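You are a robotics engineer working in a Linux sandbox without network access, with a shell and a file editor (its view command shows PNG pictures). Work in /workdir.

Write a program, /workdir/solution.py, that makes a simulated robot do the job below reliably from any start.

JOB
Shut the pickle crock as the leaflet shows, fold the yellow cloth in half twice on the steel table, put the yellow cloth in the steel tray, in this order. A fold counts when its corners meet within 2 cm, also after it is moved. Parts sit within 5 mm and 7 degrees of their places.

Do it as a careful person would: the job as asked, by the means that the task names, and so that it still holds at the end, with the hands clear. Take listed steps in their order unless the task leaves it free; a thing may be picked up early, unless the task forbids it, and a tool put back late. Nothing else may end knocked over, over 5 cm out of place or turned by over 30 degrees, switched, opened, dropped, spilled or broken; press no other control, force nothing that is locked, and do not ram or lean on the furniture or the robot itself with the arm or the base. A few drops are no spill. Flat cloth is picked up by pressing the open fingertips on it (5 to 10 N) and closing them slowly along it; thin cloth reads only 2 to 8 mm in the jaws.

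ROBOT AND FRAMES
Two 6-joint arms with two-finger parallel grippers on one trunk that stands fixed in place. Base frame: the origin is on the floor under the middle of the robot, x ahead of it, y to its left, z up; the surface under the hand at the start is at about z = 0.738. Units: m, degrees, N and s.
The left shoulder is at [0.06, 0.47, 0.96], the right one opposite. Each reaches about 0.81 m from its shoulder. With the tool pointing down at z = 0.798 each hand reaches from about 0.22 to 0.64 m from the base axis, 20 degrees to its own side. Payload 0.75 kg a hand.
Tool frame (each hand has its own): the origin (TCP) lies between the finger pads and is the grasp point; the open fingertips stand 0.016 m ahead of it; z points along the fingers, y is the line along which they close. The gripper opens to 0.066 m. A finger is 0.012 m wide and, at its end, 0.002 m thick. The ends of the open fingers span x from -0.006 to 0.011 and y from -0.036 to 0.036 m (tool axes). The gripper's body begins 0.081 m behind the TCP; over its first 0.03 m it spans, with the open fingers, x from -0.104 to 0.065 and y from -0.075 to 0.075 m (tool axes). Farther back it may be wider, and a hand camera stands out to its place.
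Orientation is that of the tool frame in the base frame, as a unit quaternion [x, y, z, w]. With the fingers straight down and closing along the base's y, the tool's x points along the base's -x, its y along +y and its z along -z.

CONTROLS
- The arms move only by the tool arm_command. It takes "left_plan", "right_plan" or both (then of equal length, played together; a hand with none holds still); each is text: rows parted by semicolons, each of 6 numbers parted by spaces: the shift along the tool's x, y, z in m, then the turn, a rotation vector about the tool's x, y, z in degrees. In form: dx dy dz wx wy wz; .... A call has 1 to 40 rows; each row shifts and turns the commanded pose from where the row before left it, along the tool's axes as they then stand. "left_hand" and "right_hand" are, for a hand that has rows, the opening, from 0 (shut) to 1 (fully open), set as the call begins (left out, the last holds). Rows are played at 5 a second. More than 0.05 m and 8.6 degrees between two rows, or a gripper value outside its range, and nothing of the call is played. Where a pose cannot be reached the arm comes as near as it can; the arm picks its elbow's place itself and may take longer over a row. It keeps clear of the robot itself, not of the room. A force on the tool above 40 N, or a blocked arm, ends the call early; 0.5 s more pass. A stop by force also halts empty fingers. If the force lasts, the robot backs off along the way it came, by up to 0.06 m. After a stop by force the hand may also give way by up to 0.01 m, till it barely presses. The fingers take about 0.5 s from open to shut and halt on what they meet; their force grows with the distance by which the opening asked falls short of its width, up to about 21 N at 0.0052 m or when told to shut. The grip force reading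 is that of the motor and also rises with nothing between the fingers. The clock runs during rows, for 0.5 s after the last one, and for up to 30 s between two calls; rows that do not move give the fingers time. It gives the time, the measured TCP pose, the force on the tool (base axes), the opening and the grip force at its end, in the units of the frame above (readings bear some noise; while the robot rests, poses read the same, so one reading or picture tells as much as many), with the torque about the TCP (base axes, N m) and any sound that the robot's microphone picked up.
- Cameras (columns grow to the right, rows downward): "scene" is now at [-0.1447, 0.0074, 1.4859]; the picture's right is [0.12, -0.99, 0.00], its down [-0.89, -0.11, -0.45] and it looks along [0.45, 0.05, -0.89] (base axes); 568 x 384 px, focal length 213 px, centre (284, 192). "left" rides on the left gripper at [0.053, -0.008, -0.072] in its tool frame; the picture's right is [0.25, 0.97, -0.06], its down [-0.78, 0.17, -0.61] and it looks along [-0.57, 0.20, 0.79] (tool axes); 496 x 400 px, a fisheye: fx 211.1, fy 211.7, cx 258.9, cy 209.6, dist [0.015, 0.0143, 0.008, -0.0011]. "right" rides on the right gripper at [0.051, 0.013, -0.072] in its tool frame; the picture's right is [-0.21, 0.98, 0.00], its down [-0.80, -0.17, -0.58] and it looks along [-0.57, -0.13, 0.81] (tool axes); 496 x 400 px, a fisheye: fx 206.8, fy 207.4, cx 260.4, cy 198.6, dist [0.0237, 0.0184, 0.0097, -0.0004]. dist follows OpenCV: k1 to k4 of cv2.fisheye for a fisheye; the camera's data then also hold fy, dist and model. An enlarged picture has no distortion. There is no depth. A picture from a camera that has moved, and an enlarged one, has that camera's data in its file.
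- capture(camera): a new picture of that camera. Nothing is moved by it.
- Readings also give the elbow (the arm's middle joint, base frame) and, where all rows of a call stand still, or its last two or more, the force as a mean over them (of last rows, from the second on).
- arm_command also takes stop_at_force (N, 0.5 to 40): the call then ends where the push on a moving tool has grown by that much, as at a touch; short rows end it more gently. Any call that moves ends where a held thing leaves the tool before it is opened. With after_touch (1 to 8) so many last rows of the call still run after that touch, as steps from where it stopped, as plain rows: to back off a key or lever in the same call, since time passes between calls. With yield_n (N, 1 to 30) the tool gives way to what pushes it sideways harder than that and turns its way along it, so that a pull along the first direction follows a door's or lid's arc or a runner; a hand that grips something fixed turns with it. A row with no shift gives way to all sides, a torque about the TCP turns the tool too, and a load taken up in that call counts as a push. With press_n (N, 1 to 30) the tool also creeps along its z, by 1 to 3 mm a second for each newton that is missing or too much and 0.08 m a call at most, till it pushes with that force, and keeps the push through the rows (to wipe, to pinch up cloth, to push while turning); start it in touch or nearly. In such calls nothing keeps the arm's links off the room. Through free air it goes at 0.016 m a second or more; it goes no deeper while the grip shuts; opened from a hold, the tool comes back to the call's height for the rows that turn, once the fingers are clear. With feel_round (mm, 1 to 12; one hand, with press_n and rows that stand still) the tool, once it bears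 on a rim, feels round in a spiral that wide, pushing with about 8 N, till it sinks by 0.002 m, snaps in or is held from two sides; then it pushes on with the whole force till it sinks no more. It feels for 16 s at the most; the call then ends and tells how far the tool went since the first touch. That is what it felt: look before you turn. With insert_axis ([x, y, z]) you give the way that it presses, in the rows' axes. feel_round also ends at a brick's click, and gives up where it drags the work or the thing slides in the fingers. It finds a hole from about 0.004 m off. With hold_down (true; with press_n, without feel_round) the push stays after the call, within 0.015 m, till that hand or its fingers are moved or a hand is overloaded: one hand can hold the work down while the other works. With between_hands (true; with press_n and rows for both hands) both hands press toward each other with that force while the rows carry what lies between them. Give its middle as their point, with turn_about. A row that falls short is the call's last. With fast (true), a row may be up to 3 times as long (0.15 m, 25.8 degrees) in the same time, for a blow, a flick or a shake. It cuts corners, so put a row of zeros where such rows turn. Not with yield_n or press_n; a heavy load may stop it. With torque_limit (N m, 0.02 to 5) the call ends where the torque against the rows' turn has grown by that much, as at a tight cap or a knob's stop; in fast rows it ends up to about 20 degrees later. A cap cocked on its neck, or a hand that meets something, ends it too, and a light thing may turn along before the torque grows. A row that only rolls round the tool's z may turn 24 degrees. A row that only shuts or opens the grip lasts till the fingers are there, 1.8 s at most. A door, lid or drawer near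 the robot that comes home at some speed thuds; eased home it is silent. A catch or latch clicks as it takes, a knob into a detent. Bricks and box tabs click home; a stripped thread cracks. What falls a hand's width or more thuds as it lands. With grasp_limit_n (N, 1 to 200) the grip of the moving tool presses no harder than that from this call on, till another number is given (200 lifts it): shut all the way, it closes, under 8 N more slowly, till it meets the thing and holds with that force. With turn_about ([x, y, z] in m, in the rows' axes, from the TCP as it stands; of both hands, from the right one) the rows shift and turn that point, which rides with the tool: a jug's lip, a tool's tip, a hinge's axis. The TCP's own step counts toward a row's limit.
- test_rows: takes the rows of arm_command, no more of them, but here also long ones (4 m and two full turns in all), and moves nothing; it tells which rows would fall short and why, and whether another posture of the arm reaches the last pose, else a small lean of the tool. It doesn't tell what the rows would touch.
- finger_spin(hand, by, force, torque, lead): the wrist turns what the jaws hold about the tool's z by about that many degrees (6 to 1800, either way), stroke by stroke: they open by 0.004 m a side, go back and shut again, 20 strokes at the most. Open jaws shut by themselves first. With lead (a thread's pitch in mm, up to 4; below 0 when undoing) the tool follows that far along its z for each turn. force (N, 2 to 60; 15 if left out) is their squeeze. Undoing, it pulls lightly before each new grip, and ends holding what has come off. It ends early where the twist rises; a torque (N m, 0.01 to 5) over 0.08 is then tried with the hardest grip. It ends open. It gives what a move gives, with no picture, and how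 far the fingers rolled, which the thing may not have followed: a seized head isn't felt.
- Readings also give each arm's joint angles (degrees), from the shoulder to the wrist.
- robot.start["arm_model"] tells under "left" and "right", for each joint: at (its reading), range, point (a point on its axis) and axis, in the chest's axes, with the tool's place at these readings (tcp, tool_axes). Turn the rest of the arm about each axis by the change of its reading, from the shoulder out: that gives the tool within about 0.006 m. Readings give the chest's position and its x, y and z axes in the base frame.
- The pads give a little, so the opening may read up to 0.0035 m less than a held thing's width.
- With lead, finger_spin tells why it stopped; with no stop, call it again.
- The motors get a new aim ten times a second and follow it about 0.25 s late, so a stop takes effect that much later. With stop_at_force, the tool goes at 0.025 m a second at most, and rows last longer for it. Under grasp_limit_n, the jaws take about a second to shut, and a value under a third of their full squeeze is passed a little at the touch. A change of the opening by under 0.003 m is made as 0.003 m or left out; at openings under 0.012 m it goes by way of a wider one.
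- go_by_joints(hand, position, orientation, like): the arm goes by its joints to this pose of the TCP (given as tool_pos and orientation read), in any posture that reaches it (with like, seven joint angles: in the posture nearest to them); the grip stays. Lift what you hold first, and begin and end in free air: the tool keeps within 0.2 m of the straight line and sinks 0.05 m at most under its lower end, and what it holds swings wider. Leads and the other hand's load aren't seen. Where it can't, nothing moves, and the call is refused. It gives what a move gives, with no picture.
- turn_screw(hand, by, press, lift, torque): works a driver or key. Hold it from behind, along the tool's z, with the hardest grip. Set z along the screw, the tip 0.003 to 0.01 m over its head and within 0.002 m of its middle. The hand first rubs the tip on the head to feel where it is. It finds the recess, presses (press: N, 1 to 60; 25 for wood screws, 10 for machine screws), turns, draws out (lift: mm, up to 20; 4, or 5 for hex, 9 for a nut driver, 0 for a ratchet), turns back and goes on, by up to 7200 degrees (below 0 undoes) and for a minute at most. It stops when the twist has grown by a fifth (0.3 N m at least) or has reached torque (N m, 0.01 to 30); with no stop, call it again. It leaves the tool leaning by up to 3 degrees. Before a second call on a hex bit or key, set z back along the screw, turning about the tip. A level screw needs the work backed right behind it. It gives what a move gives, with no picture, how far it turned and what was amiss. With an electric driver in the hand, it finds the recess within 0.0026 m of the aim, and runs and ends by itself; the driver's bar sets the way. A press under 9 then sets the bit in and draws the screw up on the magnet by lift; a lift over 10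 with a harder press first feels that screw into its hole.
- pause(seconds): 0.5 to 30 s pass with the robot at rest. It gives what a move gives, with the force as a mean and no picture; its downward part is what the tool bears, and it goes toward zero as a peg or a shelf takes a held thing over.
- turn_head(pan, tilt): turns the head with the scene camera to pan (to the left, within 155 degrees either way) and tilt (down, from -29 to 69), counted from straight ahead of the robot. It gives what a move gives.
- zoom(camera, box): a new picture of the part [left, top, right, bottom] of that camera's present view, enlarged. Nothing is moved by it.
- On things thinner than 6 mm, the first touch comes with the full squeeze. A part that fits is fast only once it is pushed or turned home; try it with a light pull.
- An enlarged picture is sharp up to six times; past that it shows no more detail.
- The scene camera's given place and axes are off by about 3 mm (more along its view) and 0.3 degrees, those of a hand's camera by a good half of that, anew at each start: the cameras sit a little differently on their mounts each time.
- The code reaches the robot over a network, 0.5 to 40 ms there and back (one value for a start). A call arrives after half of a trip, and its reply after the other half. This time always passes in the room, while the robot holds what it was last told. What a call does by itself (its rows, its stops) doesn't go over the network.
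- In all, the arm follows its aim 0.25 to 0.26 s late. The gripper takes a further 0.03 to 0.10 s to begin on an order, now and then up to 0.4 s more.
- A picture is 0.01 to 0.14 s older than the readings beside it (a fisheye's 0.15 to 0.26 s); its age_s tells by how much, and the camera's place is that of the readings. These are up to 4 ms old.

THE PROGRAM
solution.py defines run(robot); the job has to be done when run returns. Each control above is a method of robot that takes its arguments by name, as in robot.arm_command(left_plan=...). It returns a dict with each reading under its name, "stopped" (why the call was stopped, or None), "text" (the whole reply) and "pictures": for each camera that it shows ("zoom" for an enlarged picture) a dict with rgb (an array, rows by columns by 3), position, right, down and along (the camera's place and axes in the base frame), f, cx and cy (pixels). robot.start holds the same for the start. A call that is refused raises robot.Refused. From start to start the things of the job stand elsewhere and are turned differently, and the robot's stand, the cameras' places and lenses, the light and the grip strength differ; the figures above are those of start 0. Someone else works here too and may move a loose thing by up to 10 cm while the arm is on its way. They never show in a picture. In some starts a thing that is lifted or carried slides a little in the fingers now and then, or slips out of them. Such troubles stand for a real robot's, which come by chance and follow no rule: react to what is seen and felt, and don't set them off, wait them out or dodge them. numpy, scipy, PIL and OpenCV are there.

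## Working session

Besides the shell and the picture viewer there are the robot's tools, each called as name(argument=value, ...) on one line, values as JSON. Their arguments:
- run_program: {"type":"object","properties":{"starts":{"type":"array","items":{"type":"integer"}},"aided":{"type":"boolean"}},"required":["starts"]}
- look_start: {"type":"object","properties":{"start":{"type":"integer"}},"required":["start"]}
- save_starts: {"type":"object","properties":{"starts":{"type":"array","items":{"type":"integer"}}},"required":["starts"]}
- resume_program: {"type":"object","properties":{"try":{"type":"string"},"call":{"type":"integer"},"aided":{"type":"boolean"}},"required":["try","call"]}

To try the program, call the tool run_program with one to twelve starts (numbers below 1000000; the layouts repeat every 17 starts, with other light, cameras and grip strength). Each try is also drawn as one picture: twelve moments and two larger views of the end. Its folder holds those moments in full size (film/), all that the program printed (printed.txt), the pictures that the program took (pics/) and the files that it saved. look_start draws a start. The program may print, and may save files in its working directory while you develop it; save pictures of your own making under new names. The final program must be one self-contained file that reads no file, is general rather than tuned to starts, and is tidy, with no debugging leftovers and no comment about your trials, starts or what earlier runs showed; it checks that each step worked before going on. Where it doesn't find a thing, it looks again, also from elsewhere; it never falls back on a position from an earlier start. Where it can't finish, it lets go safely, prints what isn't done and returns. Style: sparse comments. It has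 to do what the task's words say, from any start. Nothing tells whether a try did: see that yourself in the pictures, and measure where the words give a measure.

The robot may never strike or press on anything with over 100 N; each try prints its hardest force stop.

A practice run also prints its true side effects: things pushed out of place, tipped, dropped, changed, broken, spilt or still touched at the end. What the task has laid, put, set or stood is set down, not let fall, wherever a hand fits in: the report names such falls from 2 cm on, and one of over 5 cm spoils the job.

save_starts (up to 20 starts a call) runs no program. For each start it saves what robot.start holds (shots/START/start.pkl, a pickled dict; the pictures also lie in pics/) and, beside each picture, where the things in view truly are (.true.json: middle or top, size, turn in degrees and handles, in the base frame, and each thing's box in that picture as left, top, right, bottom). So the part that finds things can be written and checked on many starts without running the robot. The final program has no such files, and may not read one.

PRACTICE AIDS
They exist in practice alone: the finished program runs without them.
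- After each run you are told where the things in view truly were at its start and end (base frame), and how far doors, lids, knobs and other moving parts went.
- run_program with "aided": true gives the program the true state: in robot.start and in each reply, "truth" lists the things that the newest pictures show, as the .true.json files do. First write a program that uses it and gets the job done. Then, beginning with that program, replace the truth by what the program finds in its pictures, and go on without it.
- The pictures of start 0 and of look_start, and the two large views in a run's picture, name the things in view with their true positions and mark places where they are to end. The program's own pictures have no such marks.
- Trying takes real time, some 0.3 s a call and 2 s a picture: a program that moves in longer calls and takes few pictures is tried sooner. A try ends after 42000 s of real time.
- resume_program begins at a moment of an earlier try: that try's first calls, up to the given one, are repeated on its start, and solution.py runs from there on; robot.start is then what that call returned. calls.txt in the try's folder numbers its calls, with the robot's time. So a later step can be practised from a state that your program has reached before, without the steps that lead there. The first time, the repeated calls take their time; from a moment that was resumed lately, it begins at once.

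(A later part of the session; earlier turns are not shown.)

```bash
cd /workdir/dev; cat m_motion.py; cat t35.py; cat x.py
```

```text
"""Shuts the pickle crock, folds the yellow cloth twice and lays it in the steel tray."""
from dataclasses import dataclass
from functools import cached_property
from itertools import product

import cv2
import numpy as np
from scipy import ndimage as ndi
from scipy.optimize import least_squares
from scipy.spatial.transform import Rotation as Rot

UP = np.array([0.0, 0.0, 1.0])
DOWN = Rot.from_quat([0, 1, 0, 0])
HANDS = ("left", "right")

# Arm and gripper (m)
UPPER_ARM, FOREARM, HAND_LENGTH = 0.30588, 0.3, 0.19975
TIP = 0.016
FULL_OPENING = 0.066
HAND_BOXES = (((-0.024, 0.024), 0.045, (-0.081, -0.035)), ((-0.036, 0.036), 0.075, (-0.105, -0.081)),
              ((-0.036, 0.036), 0.036, (-0.235, -0.105)), ((0.045, 0.068), 0.022, (-0.095, -0.06)),
              ((-0.117, -0.07), 0.024, (-0.135, -0.085)))
HAND_POINTS = np.array([point for x, y, z in HAND_BOXES
                        for point in product(np.linspace(*x, 4), np.linspace(-y, y, 9), np.linspace(*z, 4))]
                       + list(product((-0.006, 0.011), (-0.036, 0.036), (-0.01, TIP))))


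class Setback(Exception):
    """A step did not work out."""


def persist(step, tries):
    for _ in range(tries - 1):
        try:
            return step()
        except Setback as setback:
            dbg('SETBACK', setback)
            print(f"Trying again: {setback}")
    return step()


# ---------------------------------------------------------------- geometry

def length(v):
    return np.linalg.norm(v, axis=-1)


def unit(v):
    return v / np.maximum(length(v), 1e-12)[..., None]


def level(v):
    return v * np.array([1.0, 1.0, 0.0])


def at_height(p, z):
    return np.array([p[0], p[1], z])


def heading(v):
    return np.arctan2(v[1], v[0])


def direction(angle):
    return np.array([np.cos(angle), np.sin(angle), 0.0])


def wrap(angle, period=2 * np.pi):
    return (angle + period / 2) % period - period / 2


def attitude(yaw, lean=0.0):
    """Fingers down, closing across the heading `yaw`, their tips swung along it by `lean`."""
    return Rot.from_euler("ZY", [yaw, -lean]) * DOWN


def swing(start, end):
    """The least turn that takes one unit vector to another."""
    return Rot.from_rotvec(unit(np.cross(start, end)) * np.arccos(np.clip(start @ end, -1, 1)))


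def grid(centre, yaw, half_x, half_y, cell):
    a, b = np.meshgrid(np.arange(-half_x, half_x, cell), np.arange(-half_y, half_y, cell), indexing="ij")
    return centre + a[..., None] * direction(yaw) + b[..., None] * direction(yaw + np.pi / 2)


def box_corners(centre, yaw, size):
    return np.array([centre + direction(yaw) * size[0] * a / 2 + direction(yaw + np.pi / 2) * size[1] * b / 2
                     for a, b in ((-1, -1), (1, -1), (1, 1), (-1, 1))])


def outside(points, centre, yaw, size):
    """How far these points lie outside a rectangle."""
    return (abs((points - centre) @ Rot.from_euler("z", yaw).as_matrix()) - np.divide(size, 2))[..., :2].max(-1)


# ---------------------------------------------------------------- motion

class Arm:
    """One arm. `pos` and `rot` are its calibrated pose; `reading` and `aim` are in the motors' terms."""

    def __init__(self, name, start):
        self.name = name
        self.side = 1 if name == "left" else -1
        self.shoulder = np.add(start["chest position"], start["arm_model"][name]["point"][1])
        self.errors = np.zeros(17)
        self.lead = np.zeros(3)
        self.read(start)
        self.aim = self.reading

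    def read(self, reply):
        self.reading = np.array(reply[self.name + "_tool_pos"], float), Rot.from_quat(reply[self.name + "_orientation"])
        self.pos, self.rot = self.corrected(*self.reading)
        self.force = np.array(reply.get(self.name + "_mean force", reply[self.name + "_wrist_force"]))
        self.push, self.torque = self.force[2], np.array(reply[self.name + "_ft_torque"])
        self.width = reply[self.name + "_gripper_width"]

    def links(self, pos, rot):
        wrist = pos - HAND_LENGTH * rot.apply(UP)
        out = wrist - self.shoulder
        span = min(length(out), UPPER_ARM + FOREARM - 1e-6)
        slope = np.arccos(unit(out)[2]) - np.arccos((UPPER_ARM ** 2 + span ** 2 - FOREARM ** 2) / (2 * UPPER_ARM * span))
        return self.shoulder + UPPER_ARM * (np.sin(slope) * unit(level(out)) + np.cos(slope) * UP), wrist

    def error_basis(self, pos, rot):
        """How joint offsets, sag, and shifts of tool and base move the tool: one twist a column."""
        elbow, wrist = self.links(pos, rot)
        axes = rot.as_matrix().T
        across, fore = unit(np.cross(UP, wrist - self.shoulder)), unit(wrist - elbow)
        hinges = [(UP, self.shoulder), (across, self.shoulder), (across, elbow), (fore, wrist),
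                  (unit(np.cross(fore, axes[2])), wrist), *((axis, pos) for axis in axes)]
        turns = [np.r_[np.cross(axis, pos - point), axis] for axis, point in hinges]
        ahead = np.cross(across, UP)
        sags = [turns[1] * (unit(elbow - self.shoulder) @ ahead - 0.5), turns[2] * (fore @ ahead - 1),
                turns[4] * (axes[2] @ ahead)]
        return np.transpose(turns + sags + [np.r_[axis, 0, 0, 0] for axis in (*axes, *np.eye(3))])

    def likely_errors(self):
        """Maps unit normals to the arm's own errors, which mostly cancel at the fingertips."""
        spread = np.r_[0.025, 0.015, 0.02, 0.04, 0.035, 0.003, 0.003, 0.05, [0.005] * 3, [0.0015] * 3]
        shift = self.error_basis(np.array([0.42, 0.22 * self.side, 0.88]), attitude(-0.3 * self.side))[:3, :14] / 0.002
        return np.linalg.cholesky(np.linalg.inv(np.diag(spread ** -2) + shift.T @ shift))

    def corrected(self, pos, rot):
        twist = self.error_basis(pos, rot) @ self.errors
        return pos + twist[:3], Rot.from_rotvec(twist[3:]) * rot

    def uncorrected(self, pos, rot):
        raw = pos, rot
        for _ in range(3):
            twist = self.error_basis(*raw) @ self.errors
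            raw = pos - twist[:3], Rot.from_rotvec(-twist[3:]) * rot
        return raw

    def reaches(self, pos, rot, spare=0.012):
        pos, rot = self.uncorrected(pos, rot)
        pos = pos + spare * unit(level(pos - self.shoulder))
        elbow, wrist = self.links(pos, rot)
        return (length(wrist - self.shoulder) < UPPER_ARM + FOREARM and elbow[2] > self.shoulder[2] + 0.05
                and length(level(wrist - self.shoulder)) > 0.22 and -0.53 < unit(wrist - elbow) @ rot.apply(UP) < 0.95)

    def within_reach(self, pos, rot):
        nearer = (pos - back * direction(self.bearing(pos)) for back in np.arange(0, 0.3, 0.004))
        return next((p for p in nearer if self.reaches(p, rot)), pos)

    def bearing(self, pos):
        return heading(pos - self.shoulder)


class Body:
    """Moves the arms through poses given in the base frame."""

    RUN_UP = ((-0.008, 0.025), (-0.008, 0.025), (-0.003, 0.025), (0.0015, 0.02), (0.0015, 0.012), (0, 0.005), (0, 0))

    def __init__(self, robot):
        self.robot = robot
        self.arms = self.left, self.right = [Arm(name, robot.start) for name in HANDS]

    def send(self, rows, still=False, **options):
        """Plays up to 40 commanded poses an arm."""
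        for arm, poses in rows.items():
            steps = []
            for pos, rot in poses:
                back = arm.aim[1].inv()
                steps.append([*back.apply(pos - arm.aim[0]), *(back * rot).as_rotvec(degrees=True)])
                arm.aim = pos, rot
            options[arm.name + "_plan"] = ";".join(" ".join(f"{v:.6f}" for v in step) for step in steps)
        reply = self.robot.arm_command(**options)
        for arm in self.arms:
            arm.read(reply)
        short = [arm for arm in rows if f"{arm.name} hand out of reach" in reply["text"]]
        failed = reply["stopped"] or short and not still
        for arm in rows if failed else short:
            arm.aim, arm.lead = arm.reading, np.zeros(3)
        if failed and not still:
            raise Setback(reply["stopped"] or "a pose is out of reach")

    def move(self, paths, speed=0.18, rest=0, opening=None, **options):
        """Takes each arm through its list of poses; the lists are equally long and run in step."""
        step = speed / 5
        turn = min(0.14, 5 * step)
        rows = {arm: [arm.aim] for arm in paths}
        for goals in zip(*paths.values()):
            legs = []
            for arm, (pos, rot) in zip(paths, goals):
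                (here, held), (pos, rot) = rows[arm][-1], arm.uncorrected(pos, rot)
                legs.append((arm, here, held, pos + arm.lead - here, (held.inv() * rot).as_rotvec()))
            count = int(np.ceil(max(max(length(d) / step, length(w) / turn, 1) for *_, d, w in legs)))
            for arm, here, held, d, w in legs:
                rows[arm] += [(here + d * k, held * Rot.from_rotvec(w * k)) for k in np.arange(1, count + 1) / count]
        rows = {arm: poses[1:] + poses[-1:] * rest for arm, poses in rows.items()}
        if opening is not None:
            options.update({arm.name + "_hand": opening / FULL_OPENING for arm in paths})
        for first in range(0, max(map(len, rows.values())), 40):
            self.send({arm: poses[first:first + 40] for arm, poses in rows.items()}, **options)

    def drag(self, paths, speed=0.05):
        """Moves on with the present lead over the true pose, and so with the present push."""
        leads = {arm: arm.lead for arm in paths}
        for arm in paths:
            arm.lead = arm.aim[0] - arm.reading[0]
        self.move({arm: [(pos, arm.aim[1] * arm.reading[1].inv() * rot) for pos, rot in poses] for arm, poses in paths.items()},
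                  speed, rest=2)
        for arm in paths:
            arm.lead = leads[arm]

    def shift(self, offsets, speed=0.05, rest=0):
        count = int(np.ceil(max(max(length(d) for d in offsets.values()) * 5 / speed, 1)))
        shares = np.minimum(np.arange(1, count + rest + 1) / count, 1)
        self.send({arm: [(arm.aim[0] + d * k, arm.aim[1]) for k in shares] for arm, d in offsets.items()})

    def grip(self, arms, opening, rows=3, shift=0.0):
        self.send({arm: [(arm.aim[0] + shift, arm.aim[1])] * rows for arm in arms}, still=True,
                  **{arm.name + "_hand": opening / FULL_OPENING for arm in arms})

    def settle(self, goals, within=0.0015, tries=5):
        """Comes down onto the goals by the same short run-up until the joints' friction is made up for."""
        for _ in range(tries):
            aside = {arm: direction(arm.bearing(pos) + np.pi / 2) for arm, (pos, _) in goals.items()}
            self.move({arm: [(pos + y * aside[arm] + z * UP, rot) for y, z in self.RUN_UP]
                       for arm, (pos, rot) in goals.items()}, speed=0.12, rest=2)
            misses = {arm: pos - arm.pos for arm, (pos, _) in goals.items()}
            goals = {arm: goal for arm, goal in goals.items() if length(misses[arm] * [1, 1, 0.2]) > within}
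            if not goals:
                return
            for arm in goals:
                arm.lead = np.clip(arm.lead + 0.8 * misses[arm], -0.015, 0.015)
def main(x):
    global PIN
    c=x.c;PIN=[0,.028][x.sid%2]
    persist(c.fold,4);x.miss('FOLD2',[(3,0),(2,0),(1,0)])
    t=x.r.T['cloth tray']['top'];persist(c.put_in_tray,2);x.miss('TRAY',[(3,0),(2,0),(1,0)]);T=x.r.T
    dbg('TRAY at',I(np.subtract(T['yellow cloth']['centre'],T['cloth tray']['top'])),'moved',I(length(np.subtract(t,T['cloth tray']['top']))))

import traceback
class X:
    def __init__(s,robot):
        _G['x']=s;s.sid=_sid(robot);s.var=s.sid//17;s.r=_Rec(robot);s.B=Bench(s.r);s.b=s.B.body;s.B.survey();s.z=s.B.table;s.c=Cloth(s.B)
        s.off=s.B.board-s.r.T['crock work board']['centre']-[0,0,.004]
    def corners(s): return np.array(s.r.T['yellow cloth']['own_corners'])+s.off
    def look(s):
        s.B.eyes.zoom(np.array(s.r.T['yellow cloth']['centre'])+[0,0,.02],.3);return s.corners()
    def miss(s,tag,pairs):
        C=s.corners();dbg(tag,*[((C[i]-C[j])[:2]*1000).round().astype(int) for i,j in pairs],(C[:,2]*1000-s.z*1000).astype(int),s.r.T['yellow cloth']['lies_open'],'max',I(length(level(C-C[:,None])).max()),I(length(C-C[:,None]).max()))
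def spy(tag,*a):
    x=_G['x'];W=np.array([q.width*1000 for q in x.b.arms]);C=x.look()
    if tag=='corners': dbg(tag,*[I(c-C[np.argmin(length(C-c)+3*(C[:,2]-x.z))])[:2] for c in a[0]])
    else: dbg(tag,I(C[0]-[0,0,x.z]),*I(C[[3,2,1]]-level(C[0])-[0,0,x.z]),*a)
def run(robot):
    try: main(X(robot))
    except Exception as e: dbg(" < ".join(f"{f.name}:{f.lineno}" for f in traceback.extract_tb(e.__traceback__)[::-1]),repr(e)[:150])
def I(v): return (np.array(v)*1000).round().astype(int)

def _true(name,near):
    x=_G['x'];c=[t for t in x.r.last.get('truth') or [] if t['name']==name] or [x.r.T[name]]
    return min(c,key=lambda t:length(t['centre']+x.off-near))
def spy_thing(tag,th,share,*a):
    t=_true(th.shape.name,th.foot);dbg(tag,th.shape.name[-4:],I(th.at(th.shape.height/2)-t['centre']-_G['x'].off),'tilt',np.degrees(th.axis[:2]),t['tilt'],round(share,2),*a)
def spy_grasp(th,e): dbg('grasp',I(e))
def spy_over(h,e):
    x=_G['x'];a=x.b.left;x.B.eyes.capture('left');t=_true(h.shape.name,a.pos);c=_true('pickle crock',a.pos)
    dbg('over',I(e),'true',I(np.subtract(t['centre'],c['centre'])-[0,0,.0495+h.shape.height/2]),t['tilt'])

def spy2(tag,*a):
    x=_G['x'];C=x.look();l,r=x.b.arms;u=unit(level(l.rot.apply([0,1,0])));u*=np.sign(u[0]);A=np.array([u,np.cross(UP,u),UP]).T;T=tips_of(l)
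    if tag in('lifted','drawn'): dbg(tag,'sp',I(length(T-tips_of(r))),*I((C[[2,1]]-T)@A),np.array([l.width,r.width])*1000)
    else: o=at_height(C[0],x.z);dbg(tag,round(np.degrees(heading(u))),'T',I((T-o)@A),*I((C[[3,2,1]]-o)@A),*a)
    return length(C[2]-C[1])<.022 and C[2,2]-x.z>.02
```

```bash
cd /workdir/dev; cat m_cloth.py
```

```text
# ---------------------------------------------------------------- the cloth

FLAT, STRIP, PACKET = np.array([(0.297, 0.397), (0.152, 0.397), (0.2, 0.155)])
LEAST_PLEAT, HEM = 0.0012, 0.04
HAND_SPACING, SIDE_LEAN, FULL_LEAN = 0.1, 0.46, 0.55


def by_tips(tip, rot):
    """The pose that puts the fingertips' lower corners at `tip`."""
    return tip - rot.apply([0.0025 - np.clip(0.05 * rot.apply([1, 0, 0])[2], -0.0045, 0.0045), 0, TIP]), rot


def tips_of(arm):
    return 2 * arm.pos - by_tips(arm.pos, arm.rot)[0]


def least_lean(arm, tips, yaw):
    for lean in np.linspace(0, FULL_LEAN, 11):
        if all(arm.reaches(*by_tips(tip, attitude(yaw, lean)), 0.02) for tip in tips):
            break
    return attitude(yaw, lean)


def abreast(arms, tip, ahead, roll=0.0, spacing=HAND_SPACING):
    """Both hands side by side with their jaws along `ahead`, the left one at `tip`."""
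    right = np.cross(ahead, UP)
    return {arm: by_tips(tip + (arm.side < 0) * spacing * right,
                         Rot.from_rotvec(roll * right) * attitude(heading(ahead) + arm.side * np.pi / 2, -SIDE_LEAN))
            for arm in arms}


class Outline:
    """The cloth from above. Its corners run near right, far right, far left, near left."""

    def __init__(self, corners, rim):
        self.corners, self.rim, self.centre = corners, rim, corners.mean(0)
        along, across = [-0.5, 0.5, 0.5, -0.5] @ corners, [-0.5, -0.5, 0.5, 0.5] @ corners
        self.size = np.array([length(along), length(across)])
        self.yaw = heading(along + np.cross(across, UP))
        self.ahead, self.aside = direction(self.yaw), direction(self.yaw + np.pi / 2)
        self.gaps = length(rim - corners[:, None]).min(1)

    @classmethod
    def around(cls, rim):
        yaw = wrap(np.radians(cv2.minAreaRect(rim[:, :2].astype(np.float32))[2]), np.pi / 2)
        axes = Rot.from_euler("z", yaw).as_matrix()
        low, high = np.percentile(rim @ axes, [3, 97], axis=0)
        return cls(box_corners(axes @ (low + high) / 2, yaw, high - low), rim)

    def side(self, arm):
        return self.corners[[3, 2] if arm.side > 0 else [0, 1]]

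    def matches(self, size, size_within, corners_within):
        return abs(self.size - size).max() < size_within and self.gaps.max() < corners_within


def find_corners(view, corners, edges, reaches=(10, 6, 3)):
    def shifted(x):
        return corners + np.c_[x.reshape(-1, 2), np.zeros(len(corners))]

    zeros = np.zeros(2 * len(corners))
    return shifted(fit_edges([view], lambda x, _: [(*edge, "yellow") for edge in edges(shifted(x))], zeros, zeros + 0.01, reaches)[0])


def end_edges(corners):
    """The edge between two corners, given counter-clockwise, and the first bit of either side."""
    along, steps = corners[1] - corners[0], np.linspace(0.1, 1, 20)[:, None]
    out = np.cross(unit(along), UP)
    for corner, sign in zip(corners, (1, -1)):
        yield corner + sign * steps * along / 2, 0 * steps + unit(along)
        yield corner - 0.04 * steps * out, 0 * steps + sign * out


class Cloth:
    def __init__(self, bench):
        self.bench, self.body, self.eyes, self.arms = bench, bench.body, bench.eyes, bench.body.arms
        self.holding = []
        self.folds = self.misses = 0

    def view(self):
        self.bench.park()
        return self.eyes.zoom(self.bench.cloth_rim(self.eyes.zoom(WORK_AREA, 0.68)).mean(0), 0.32)

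    def outline(self, view):
        rim = self.bench.cloth_rim(view, 0.002 + 0.002 * self.folds)
        outline = Outline(find_corners(view, Outline.around(rim).corners, lambda corners: [polygon_edge(corners)]), rim)
        dbg('look', I(outline.centre[:2]), I(outline.size), round(np.degrees(outline.yaw), 1), I(outline.gaps))
        return outline

    def find_end(self, view, end):
        """The left corner at the cloth's near (-1) or far (1) end, and the way the cloth runs there."""
        rim = self.bench.cloth_rim(view, 0.003)
        corners = Outline.around(rim[end * rim[:, 0] > max(end * rim[:, 0]) - 0.08]).corners
        right, left = find_corners(view, corners[[1, 2] if end > 0 else [3, 0]], end_edges)[::end]
        return left, np.cross(unit(left - right), UP)

    def press(self, goals, opening, force):
        """Sets the fingertips down and rolls each hand until both of them bear alike."""
        self.body.move({arm: [(at_height(pos + [-0.04, 0.08 * arm.side, 0], self.bench.table + 0.2), rot),
                              (pos + [0, 0.02 * arm.side, 0.1], rot), (pos + 0.05 * UP, rot)]
                        for arm, (pos, rot) in goals.items()}, 0.2, opening=opening)
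        self.body.settle({arm: (pos + 0.016 * UP - 0.003 * direction(arm.bearing(pos)), rot) for arm, (pos, rot) in goals.items()},
                         0.002, 4)
        free, rolls = {arm: (min(arm.push, 3), arm.torque / 2) for arm in goals}, {}
        for _ in range(24):
            rows = {}
            for arm, (pos, rot) in goals.items():
                push, gap, tilt = arm.push - free[arm][0], arm.pos[2] - pos[2], (rot * arm.rot.inv()).as_rotvec()
                if push > 5 and gap > 0.012 or length(tilt) > 0.15:
                    raise Setback("something is in the hand's way")
                step = max(gap, 0.004) * UP if push < 1 else (force - push) / 1100 * (UP + 0.7 * direction(arm.bearing(pos)))
                if arm in rolls or push > force - 1 and length(tilt[:2]) < 0.02:
                    axis = unit(np.cross(rot.apply([0, 1, 0]), UP))
                    twist = (arm.torque - free[arm][1]) @ axis
                    roll = rolls.setdefault(arm, np.copysign(0.007, twist) * (opening > 0.01))
                    if roll * twist < 0 or abs(tilt @ axis) > 0.11:
                        rolls[arm] = -roll / 2 if abs(twist) > 0.25 * push * opening and abs(roll) > 0.003 else 0
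                    if not rolls[arm]:
                        continue
                    step, tilt = 0, rolls[arm] * axis
                rows[arm] = [(arm.aim[0] - step * k, Rot.from_rotvec(tilt * k) * arm.aim[1]) for k in (0.3, 0.7, 1, 1, 1)]
            if not rows:
                break
            self.body.send(rows)
        dbg('press', _, *[f'z{(arm.pos - pos)[2] * 1000:.0f} r{(arm.rot * rot.inv()).as_rotvec() @ unit(np.cross(rot.apply([0, 1, 0]), UP)) * 100:.0f}' for arm, (pos, rot) in goals.items()]) if opening > .01 else 0

    def pinch(self, goals, opening, force, shift=0.0):
        """Gathers a pleat and lifts it clear of the table."""
        self.press(goals, opening, force)
        self.holding = list(goals)
        widths = np.linspace(opening, 0, int(opening / 0.005))[1:]
        for width in widths:
            self.body.grip(goals, width, 1, shift / len(widths))
        for _ in range(2):
            self.body.send({arm: [(arm.reading[0] + up * UP, arm.aim[1]) for up in (0, 0.006, 0.012, 0.015, 0.015)] for arm in goals},
                           still=True)
        dbg('pinch', np.array([arm.width for arm in goals]) * 1000, I([arm.pos[2] - goals[arm][0][2] for arm in goals]))
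        if min(arm.width for arm in goals) < LEAST_PLEAT:
            raise Setback("the fingers have missed the cloth")

    def let_go(self, arms, opening):
        self.holding = []
        self.body.grip(arms, opening, 4)
        self.body.move({arm: [(arm.pos + 0.03 * UP, arm.rot), (arm.pos + [0, 0.015 * arm.side, 0.07], arm.rot)] for arm in arms}, 0.08)

    def set_down(self):
        """Lays down whatever the fingers hold, drawing it out toward the middle of the table."""
        arms = self.holding
        if arms:
            tips = np.mean([tips_of(arm) for arm in arms], 0)
            drop = max(tips[2] - self.bench.table - 0.015, 0)
            step = np.array([np.sign(0.42 - tips[0]) * np.clip(2 * drop - 0.12, 0, abs(0.42 - tips[0]) + 0.08), 0, -drop])
            self.body.send({arm: [(arm.aim[0] + k * step, arm.aim[1]) for k in np.linspace(0, 1, 20)] for arm in arms}, still=True)
            self.let_go(arms, 0.045)

    def hang_and_lay(self, goals, yaw, drop, way=1, rise=0.0):
        """Lifts the cloth until `drop` of it hangs free, and draws it out on the table away from (1) or toward the robot."""
        middle = np.mean([pos for pos, _ in goals.values()], 0)
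        near = max(self.bench.near_edge, 0.25) if way > 0 else max(self.bench.near_edge + 0.035, 0.268)
        start, end = (near, min(near + drop + 0.08, self.bench.near_edge + 0.345, 0.6))[::way]

        def poses(share, x, height):
            spin, centre = Rot.from_euler("z", -share * yaw), np.array([x, middle[1], middle[2] + height])
            for pitch in np.linspace(0, 0.6, 7):
                found = {arm: (centre + spin.apply(pos - middle), Rot.from_euler("y", -pitch) * spin * rot)
                         for arm, (pos, rot) in goals.items()}
                if all(arm.reaches(*pose, 0.02) for arm, pose in found.items()):
                    break
            return found

        def follow(*stations, **options):
            self.body.move({arm: [poses(*station)[arm] for station in stations] for arm in goals}, **options)

        raised = middle[0] + rise * drop
        follow((0, raised, drop), (0, raised + min(start - raised, 0) / 4, drop + 0.05), (1, start, drop + 0.05), speed=0.1, rest=4)
        spy('hang', round(abs(end - start) - drop, 2))
        follow((1, start, drop + 0.012), (1, end - way * (0.95 * drop - 0.02), drop - 0.018), speed=0.08)
        follow((1, end - way * 0.025, 0.028), (1, end, 0.01), speed=0.08, rest=2)
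        self.let_go(goals, 0.03)

    def spread_out(self, outline):
        """Hangs the cloth up by its straighter long edge, so that it falls open, and lays it down again."""
        corners = outline.rim[np.argmax(outline.rim @ box_corners(np.zeros(3), outline.yaw, (1, 1)).T, axis=0)]
        near, far = corners[[3, 0]], corners[[2, 1]]
        end = 1 if length(far[0] - far[1]) * (far[:, 0].max() < 0.62) - outline.gaps[[1, 2]].sum() > length(near[0] - near[1]) - outline.gaps[[0, 3]].sum() + 0.02 else -1
        left, right = far if end > 0 else near
        aside = unit(left - right)
        ahead = np.cross(aside, UP)
        goals = {arm: by_tips(corner - 0.02 * end * ahead - 0.018 * arm.side * aside, attitude(heading(ahead) - arm.side * np.pi / 2, 0.5))
                 for arm, corner in zip(self.arms, (left, right))}
        self.folds = self.misses = 0
        self.pinch(goals, 0.034, 11)
        self.hang_and_lay(goals, heading(ahead), FLAT[0] - 0.035, end, -0.4 * end)

    def fold_first(self, flat):
        """Lifts the cloth by its middle line, so that the halves hang together."""
        tips = {arm: flat.side(arm).mean(0) - 0.05 * arm.side * flat.aside + 0.001 * flat.ahead for arm in self.arms}
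        goals = {arm: by_tips(tip, least_lean(arm, [tip, tip + 0.1 * UP], flat.yaw - arm.side * np.pi / 2))
                 for arm, tip in tips.items()}
        self.pinch(goals, 0.042, 11)
        self.hang_and_lay(goals, flat.yaw, FLAT[0] / 2 - 0.014)
        self.folds = 1

    def turn_strip(self, strip, near):
        """Slides the strip with a fingertip of each hand until it runs straight ahead from `near`."""
        yaw = strip.yaw + np.pi / 2 * strip.size.argmax()
        spread, turn = 0.1 * direction(yaw) + 0.035 * direction(yaw + np.pi / 2), -1.03 * yaw

        def pose(arm, share, centre):
            spin = Rot.from_euler("z", share * turn)
            tip = centre + spin.apply(arm.side * spread * (1 + 0.02 * share) - 0.02 * direction(yaw))
            lean = np.clip(2 * (length(level(tip - arm.shoulder)) - 0.32), 0.2, FULL_LEAN)
            return by_tips(tip, Rot.from_rotvec(lean * direction(arm.bearing(tip) - np.pi / 2)) * spin
                           * attitude(-0.5 * arm.side - turn / 2))

        end = np.array([near + strip.size.max() / 2, -0.01, strip.centre[2]])
        while end[1] < 0.07 and not self.body.left.reaches(*pose(self.body.left, 1, end), 0.03):
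            end[1] += 0.005
        if yaw < 0.8:
            end[1] = np.clip(strip.centre[1], end[1], end[1] + 0.03)
        turned = end - [0.06 * (yaw > 0.8), 0, 0]
        goals = {arm: pose(arm, 0, strip.centre) for arm in self.arms}
        self.press(goals, 0.004, 7)
        shares = np.linspace(0, 1, 13)[1:]
        self.body.drag({arm: [pose(arm, share, strip.centre + share * (turned - strip.centre)) for share in shares] + [pose(arm, 1, end)]
                        for arm in goals})
        self.let_go(goals, 0.004)

    def carry(self, tip, ahead, *stations, speed=0.08, rest=2, **options):
        """Takes both hands abreast through stations of (way ahead of `tip`, height over the table, roll)."""
        poses = [abreast(self.arms, at_height(tip + on * ahead, self.bench.table + up), ahead, roll, HAND_SPACING + 0.005)
                 for on, up, roll in stations]
        self.body.move({arm: [pose[arm] for pose in poses] for arm in self.arms}, speed, rest, **options)

    def take_near_end(self, corner, ahead, rim):
        """Pinches both layers of the strip's near end; gives the way from its left corner to the left fingertips."""
        right = np.cross(ahead, UP)
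        notch = min((rim[(rim - corner) @ ahead < 0.003] - corner) @ right, default=0)
        inset = np.clip(notch + 0.014, 0.024, 0.03) + 0.005 * min(self.misses, 2)
        tip = at_height(corner + inset * right + (HEM / 2 - 0.002) * ahead, self.bench.table)
        self.misses += 1
        self.pinch(abreast(self.arms, tip, ahead, 0.035), HEM + 0.005, 12)
        self.carry(tip, ahead, (0.01, 0.055, 0))
        spy2('lifted')
        rim = self.bench.cloth_rim(self.eyes.zoom(tip + 0.05 * ahead, 0.2))
        if min((rim - tips_of(self.body.left)) @ ahead) < -0.012:
            raise Setback("the lower layer is not in the fingers")
        return inset

    def fold_second(self, inset):
        """Draws the strip within reach by the end that the hands hold, and lays that end on the far one."""
        left = self.body.left
        far = np.array([max(self.bench.near_edge + 0.01, 0.32) + PACKET[0], (2 * tips_of(left)[1] + HAND_SPACING / 2) / 3, self.bench.table])
        self.carry(far, direction(0), (-0.26, 0.12, 0), (-0.255, 0.19, 0))
        corner, ahead = self.find_end(self.eyes.zoom(far, 0.25), 1)
        ahead = direction(0.6 * heading(ahead))
        tip = corner + (inset - 0.01) * np.cross(ahead, UP) - (HEM + 0.016) * ahead
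        self.carry(tip, ahead, (-0.15, 0.155, 0), (-0.08, 0.1, 0), (-0.022, 0.05, 0), (0, 0.018, 0.1))

        # How far the fold has rolled tells how much cloth hangs slack under the fingers.
        rim = self.bench.cloth_rim(self.eyes.zoom(corner - 0.1 * ahead, 0.2), 0.008) - corner
        middle = rim[abs(rim @ np.cross(ahead, UP) - STRIP[0] / 2) < 0.01] @ ahead
        short = -middle.min() - (tips_of(left) - corner) @ ahead / 2 - 0.218
        spy2('over', I([-middle.min(), middle.max(), (tips_of(left) - corner) @ ahead, short]))
        short = np.clip(short, 0, 0.04)
        tip = tip + short * ahead
        self.carry(tip, ahead, (-short / 2, 0.018 + short / 2, 0.1), (0, 0.018, 0.1))
        spy2('over')
        self.holding, self.folds = [], 2
        for width in (0.016, 0.028, 0.04):
            self.carry(tip, ahead, (width / 2, 0.018 + width / 8, 0.25), opening=width, rest=0)
        self.carry(tip, ahead, (0.032, 0.024, 0.3), (0.032, 0.07, 0.3), speed=0.04)
        spy2('swept')
        for behind, roll in ((0.06, 0.06), (0.052, 0.03)):
            self.smooth_end(behind, roll)

    def smooth_end(self, behind, roll):
        """One finger of each hand pins the folded cloth while the other strokes its pinched end flat."""
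        corner, ahead = self.find_end(self.view(), 1)
        ahead = direction(np.clip(heading(ahead), -0.08, 0.08))
        tip = corner + 0.022 * np.cross(ahead, UP) - behind * ahead
        ends = abreast(self.arms, tip + 0.035 * ahead + 0.03 * UP, ahead, roll)
        arms = [arm for arm in self.arms if arm.reaches(*ends[arm])]
        if arms:
            self.press(abreast(arms, tip, ahead, roll), 0.004, 6)
            for width in np.linspace(0.004, FULL_OPENING, 6)[1:]:
                self.body.grip(arms, width, 2, 0.007 * ahead)
            self.let_go(arms, FULL_OPENING)
        spy2('ironed', len(arms))

    def fold(self):
        """Does the step that the cloth's outline calls for, until it lies folded twice."""
        self.set_down()
        near = max(self.bench.near_edge + 0.042, 0.268)
        for _ in range(8):
            view = self.view()
            outline = self.outline(view)
            spy('state', self.folds)
            if self.folds == 2 and outline.matches(PACKET, 0.04, 0.04):
                return
            if self.folds == 0 and outline.matches(FLAT, 0.016, 0.03):
                self.fold_first(outline)
            elif self.folds == 1 and outline.matches(STRIP, 0.018, 0.03):
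                self.turn_strip(outline, near)
            elif self.folds == 1 and outline.matches(STRIP[::-1], 0.08, 0.08):
                corner, ahead = self.find_end(view, -1)
                dbg('end', I(corner[0] - near), I(corner[0] + STRIP[0] * ahead[1] - near))
                if corner[0] + min(STRIP[0] * ahead[1], 0) > near - 0.023:
                    self.fold_second(self.take_near_end(corner, ahead, outline.rim))
                else:
                    self.turn_strip(outline, near)
            else:
                self.spread_out(outline)
        raise Setback("the cloth does not lie as it should")

    def draw_into_tray(self, packet, tray, yaw, shown):
        """Takes the folded cloth by its closed side and draws it over the tray's rim."""
        arm = self.body.right
        tip = at_height(packet.side(arm).mean(0) + (FULL_OPENING / 2 - 0.003) * packet.aside, self.bench.table + 0.004)
        rot = least_lean(arm, [tip, tip + 0.03 * packet.aside + 0.05 * UP], packet.yaw)
        self.pinch({arm: by_tips(tip, Rot.from_rotvec(0.06 * packet.ahead) * rot)}, FULL_OPENING, 14, PIN * packet.aside)
        spy('grasp')
        tray, yaw, share = self.bench.fit_tray(tray, yaw)
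        if share < 0.42 * shown:
            raise Setback("the steel tray has been moved")
        aside = direction(yaw + np.pi / 2)
        rot = least_lean(arm, [tray + 0.19 * aside], yaw)
        stations = (0.19, 0.012), (0.16, 0.06), (0.06, 0.055), (0, 0.03), (-0.048, 0.015)
        self.body.move({arm: [by_tips(tray + min(out, (tips_of(arm) - tray) @ aside) * aside + up * UP, rot) for out, up in stations]},
                       0.06, rest=2)
        self.let_go([arm], 0.04)

    def put_in_tray(self):
        self.set_down()
        for _ in range(3):
            packet = self.outline(self.view())
            tray, yaw, shown = self.bench.find_tray()
            dbg('out', I(outside(packet.rim, tray, yaw, TRAY).max()), round(shown, 2))
            if outside(packet.rim, tray, yaw, TRAY).max() < 0.005:
                return
            self.draw_into_tray(packet, tray, yaw, shown)
        raise Setback("the cloth does not lie in the tray")
```

```bash
cd /workdir/dev; cat m_scene.py; cat d2; ./mk t35.py
```

```text
# ---------------------------------------------------------------- the table

BOARD = (0.33, 0.21, 0.008)
TRAY = (0.275, 0.21, 0.022)
WORK_AREA = np.array([0.5, 0.0, 0.74])
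HEAD_POSES = ((0, 52), (10, 47), (-10, 58))
CALIBRATION_POSES = (((0.35, 0.19, 1.02), -0.6, 0.0), ((0.34, 0.14, 0.93), -0.7, 0.0), ((0.47, 0.17, 0.92), -1.0, 0.4),
                     ((0.53, 0.21, 0.94), -1.6, 0.0), ((0.34, 0.33, 0.95), -0.5, 0.0))


class Bench:
    """The robot at the table. Places are in the frame of the scene camera, to which both hands are calibrated."""

    def __init__(self, robot):
        self.body = Body(robot)
        self.eyes = Eyes(robot, self.body)

    def park(self, arms=None):
        """Takes the hands up and out of the scene camera's view."""
        self.body.move({arm: [(at_height(arm.pos - 0.03 * unit(level(arm.pos - arm.shoulder)), max(arm.pos[2], 0.92)), arm.rot),
                              (np.array([0.32, 0.58 * arm.side, 1.03]), DOWN)] for arm in arms or self.body.arms},
                       speed=0.22, rest=1)

    def survey(self):
        for pan, tilt in HEAD_POSES:
            try:
                self.park()
                self.eyes.turn_head(pan, tilt)
                wide = self.eyes.zoom(WORK_AREA, 0.68)
                self.learn_colours(wide)
                self.find_board(wide)
                self.calibrate([(*polygon_edge(box_corners(self.board, self.board_yaw, BOARD)), "light"),
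                                self.cloth_edge(self.eyes.zoom(self.cloth_rim(wide).mean(0), 0.3))])
                return
            except Setback as setback:
                trouble = setback
        raise trouble

    def learn_colours(self, wide):
        pixels = wide.pixel(grid(WORK_AREA, 0, 0.25, 0.5, 0.01))
        self.bare_warm, self.bare_yellow = (np.percentile(sample(image, pixels), 33) for image in (wide.warm, wide.yellow))

    def coloured(self, view):
        return ndi.maximum_filter((view.warm > self.bare_warm + 0.3).astype(np.float32), 5)

    def find_board(self, wide):
        """The work board's size in the picture gives the table's height."""
        centre, yaw = find_rectangle(wide, WORK_AREA + BOARD[2] * UP, (0.45, 0.7), BOARD, True, self.coloured(wide))
        x, share = fit_edges([self.eyes.zoom(centre - [0.015, 0, 0], 0.29)],
                             lambda x, view: [(*polygon_edge(box_corners(x[:3], x[3], BOARD)), "light")],
                             [*centre, yaw], [0.02, 0.02, 0.01, 0.1])
        self.board, self.board_yaw, self.table = x[:3], x[3], x[2] - BOARD[2]
        self.near_edge = max(x[0] + (x[1] - y) * np.tan(x[3]) for y in (-0.06, 0.1)) - BOARD[0] / 2 - 0.037
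        if share < 0.4 or abs(self.table - WORK_AREA[2]) > 0.025:
            raise Setback("the work board is not in sight")

    def off_board(self, points):
        return outside(points, self.board, self.board_yaw, BOARD)

    def fit_tray(self, centre, yaw):
        """The tray's place and yaw, and the share of its rim that shows there."""
        rim = self.table + TRAY[2]
        x, share = fit_edges([self.eyes.zoom(at_height(centre, rim), 0.23)],
                             lambda x, view: [(*polygon_edge(box_corners(at_height(x, rim), x[2], TRAY)), "line")],
                             [*centre[:2], yaw], [0.03, 0.03, 0.1], (6, 4, 4))
        return at_height(x, self.table), x[2], share

    def find_tray(self):
        wide = self.eyes.zoom(WORK_AREA, 0.68)
        side = np.array([0.5, -np.sign(self.board[1]) * 0.3, self.table + TRAY[2]])
        centre, yaw, share = self.fit_tray(*find_rectangle(wide, side, (0.4, 0.4), TRAY, False, self.coloured(wide)))
        if share < 0.3:
            raise Setback("the steel tray is not in sight")
        return centre, yaw, share

    def cloth_mask(self, view):
        alike = (view.yellow > self.bare_yellow + 0.27) & (view.ruddy < 0.47) & (view.dark < 0.5)
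        labels, count = ndi.label(ndi.binary_opening(alike, iterations=2))
        if not count:
            raise Setback("no yellow cloth is in sight")
        core = labels == 1 + np.bincount(labels.ravel(), (0.47 - view.ruddy).ravel())[1:].argmax()
        return ndi.binary_fill_holes(ndi.binary_dilation(core, iterations=3, mask=alike))

    def cloth_rim(self, view, height=0.002):
        contours = cv2.findContours(self.cloth_mask(view).astype(np.uint8), cv2.RETR_EXTERNAL, cv2.CHAIN_APPROX_NONE)[0]
        return view.point(max(contours, key=len)[:, 0], self.table + height)

    def cloth_edge(self, view):
        points = ndi.gaussian_filter1d(self.cloth_rim(view), 1.5, axis=0, mode="wrap")
        tangents = unit(np.roll(points, -3, 0) - np.roll(points, 3, 0))
        hit, _, good = find_edges(view, points, tangents, "yellow", 3)
        return view.point(hit, points[0, 2])[good][::10], tangents[good][::10], "yellow"

    def calibrate(self, edges):
        """Finds each arm's errors from how its camera sees edges that the scene camera has placed."""
        arms, views = self.body.arms, []
        for pos, yaw, lean in CALIBRATION_POSES:
            self.body.move({arm: [(np.multiply(pos, [1, arm.side, 1]), attitude(yaw * arm.side, lean))] for arm in arms},
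                           speed=0.22, rest=2, opening=FULL_OPENING)
            for arm in arms:
                view = self.eyes.capture(arm.name)
                view.arm, view.tool, view.basis = arm, arm.reading[0], arm.error_basis(*arm.reading)
                views.append(view)

        # The unknowns: fourteen for each arm, three for the scene camera's shift.
        mixing = {arm: np.zeros((17, 31)) for arm in arms}
        for k, arm in enumerate(arms):
            mixing[arm][:14, 14 * k:14 * k + 14] = arm.likely_errors()
            mixing[arm][14:, 28:] = 0.007 * np.eye(3)

        def model(x, view):
            view.correct(view.tool, view.basis @ mixing[view.arm] @ x)
            return edges

        def contrast(view, twist):
            view.correct(view.tool, twist)
            total = 0
            for points, tangents, kind in edges:
                at, normal = edge_normals(view, points, tangents)
                fall = sample(getattr(view, kind), at - 5 * normal) - sample(getattr(view, kind), at + 5 * normal)
                total += np.clip(fall, 0, 0.3)[(sample(view.dark, at + 5 * normal) < 0.5) & view.shows(at)].sum()
            return total

        x = np.zeros(31)
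        twists = [np.r_[0, 0, 0, turn] for turn in product(np.radians(np.arange(-6, 6.1, 1.5)), repeat=3)]
        for first, second in zip(views[:2], views[2:4]):
            twist = max(twists, key=lambda t: contrast(first, t) + contrast(second, t))
            x[:28] += np.linalg.pinv(first.basis @ mixing[first.arm][:, :28]) @ twist
        for count, reaches in ((4, (12, 8, 5)), (len(views), (12, 8, 5, 3))):
            x, share = fit_edges(views[:count], model, np.zeros(31), np.ones(31), reaches, start=x)
        dbg('calib', round(share, 2), x[28:] * 7, round(length(x), 1))
        if share < 0.25:
            raise Setback("the cameras do not agree on the table")
        for arm in arms:
            arm.errors = mixing[arm] @ x
            arm.pos, arm.rot = arm.corrected(*arm.reading)
EX="${EX:-calib\|look\|press\|hang\|held thing\|state.* 0$}" ./dd "$@" | cut -c1-140 | tr -s ' ' | sed 's/\[ /[/g'
NAME draw_into_tray PIN 1243
```

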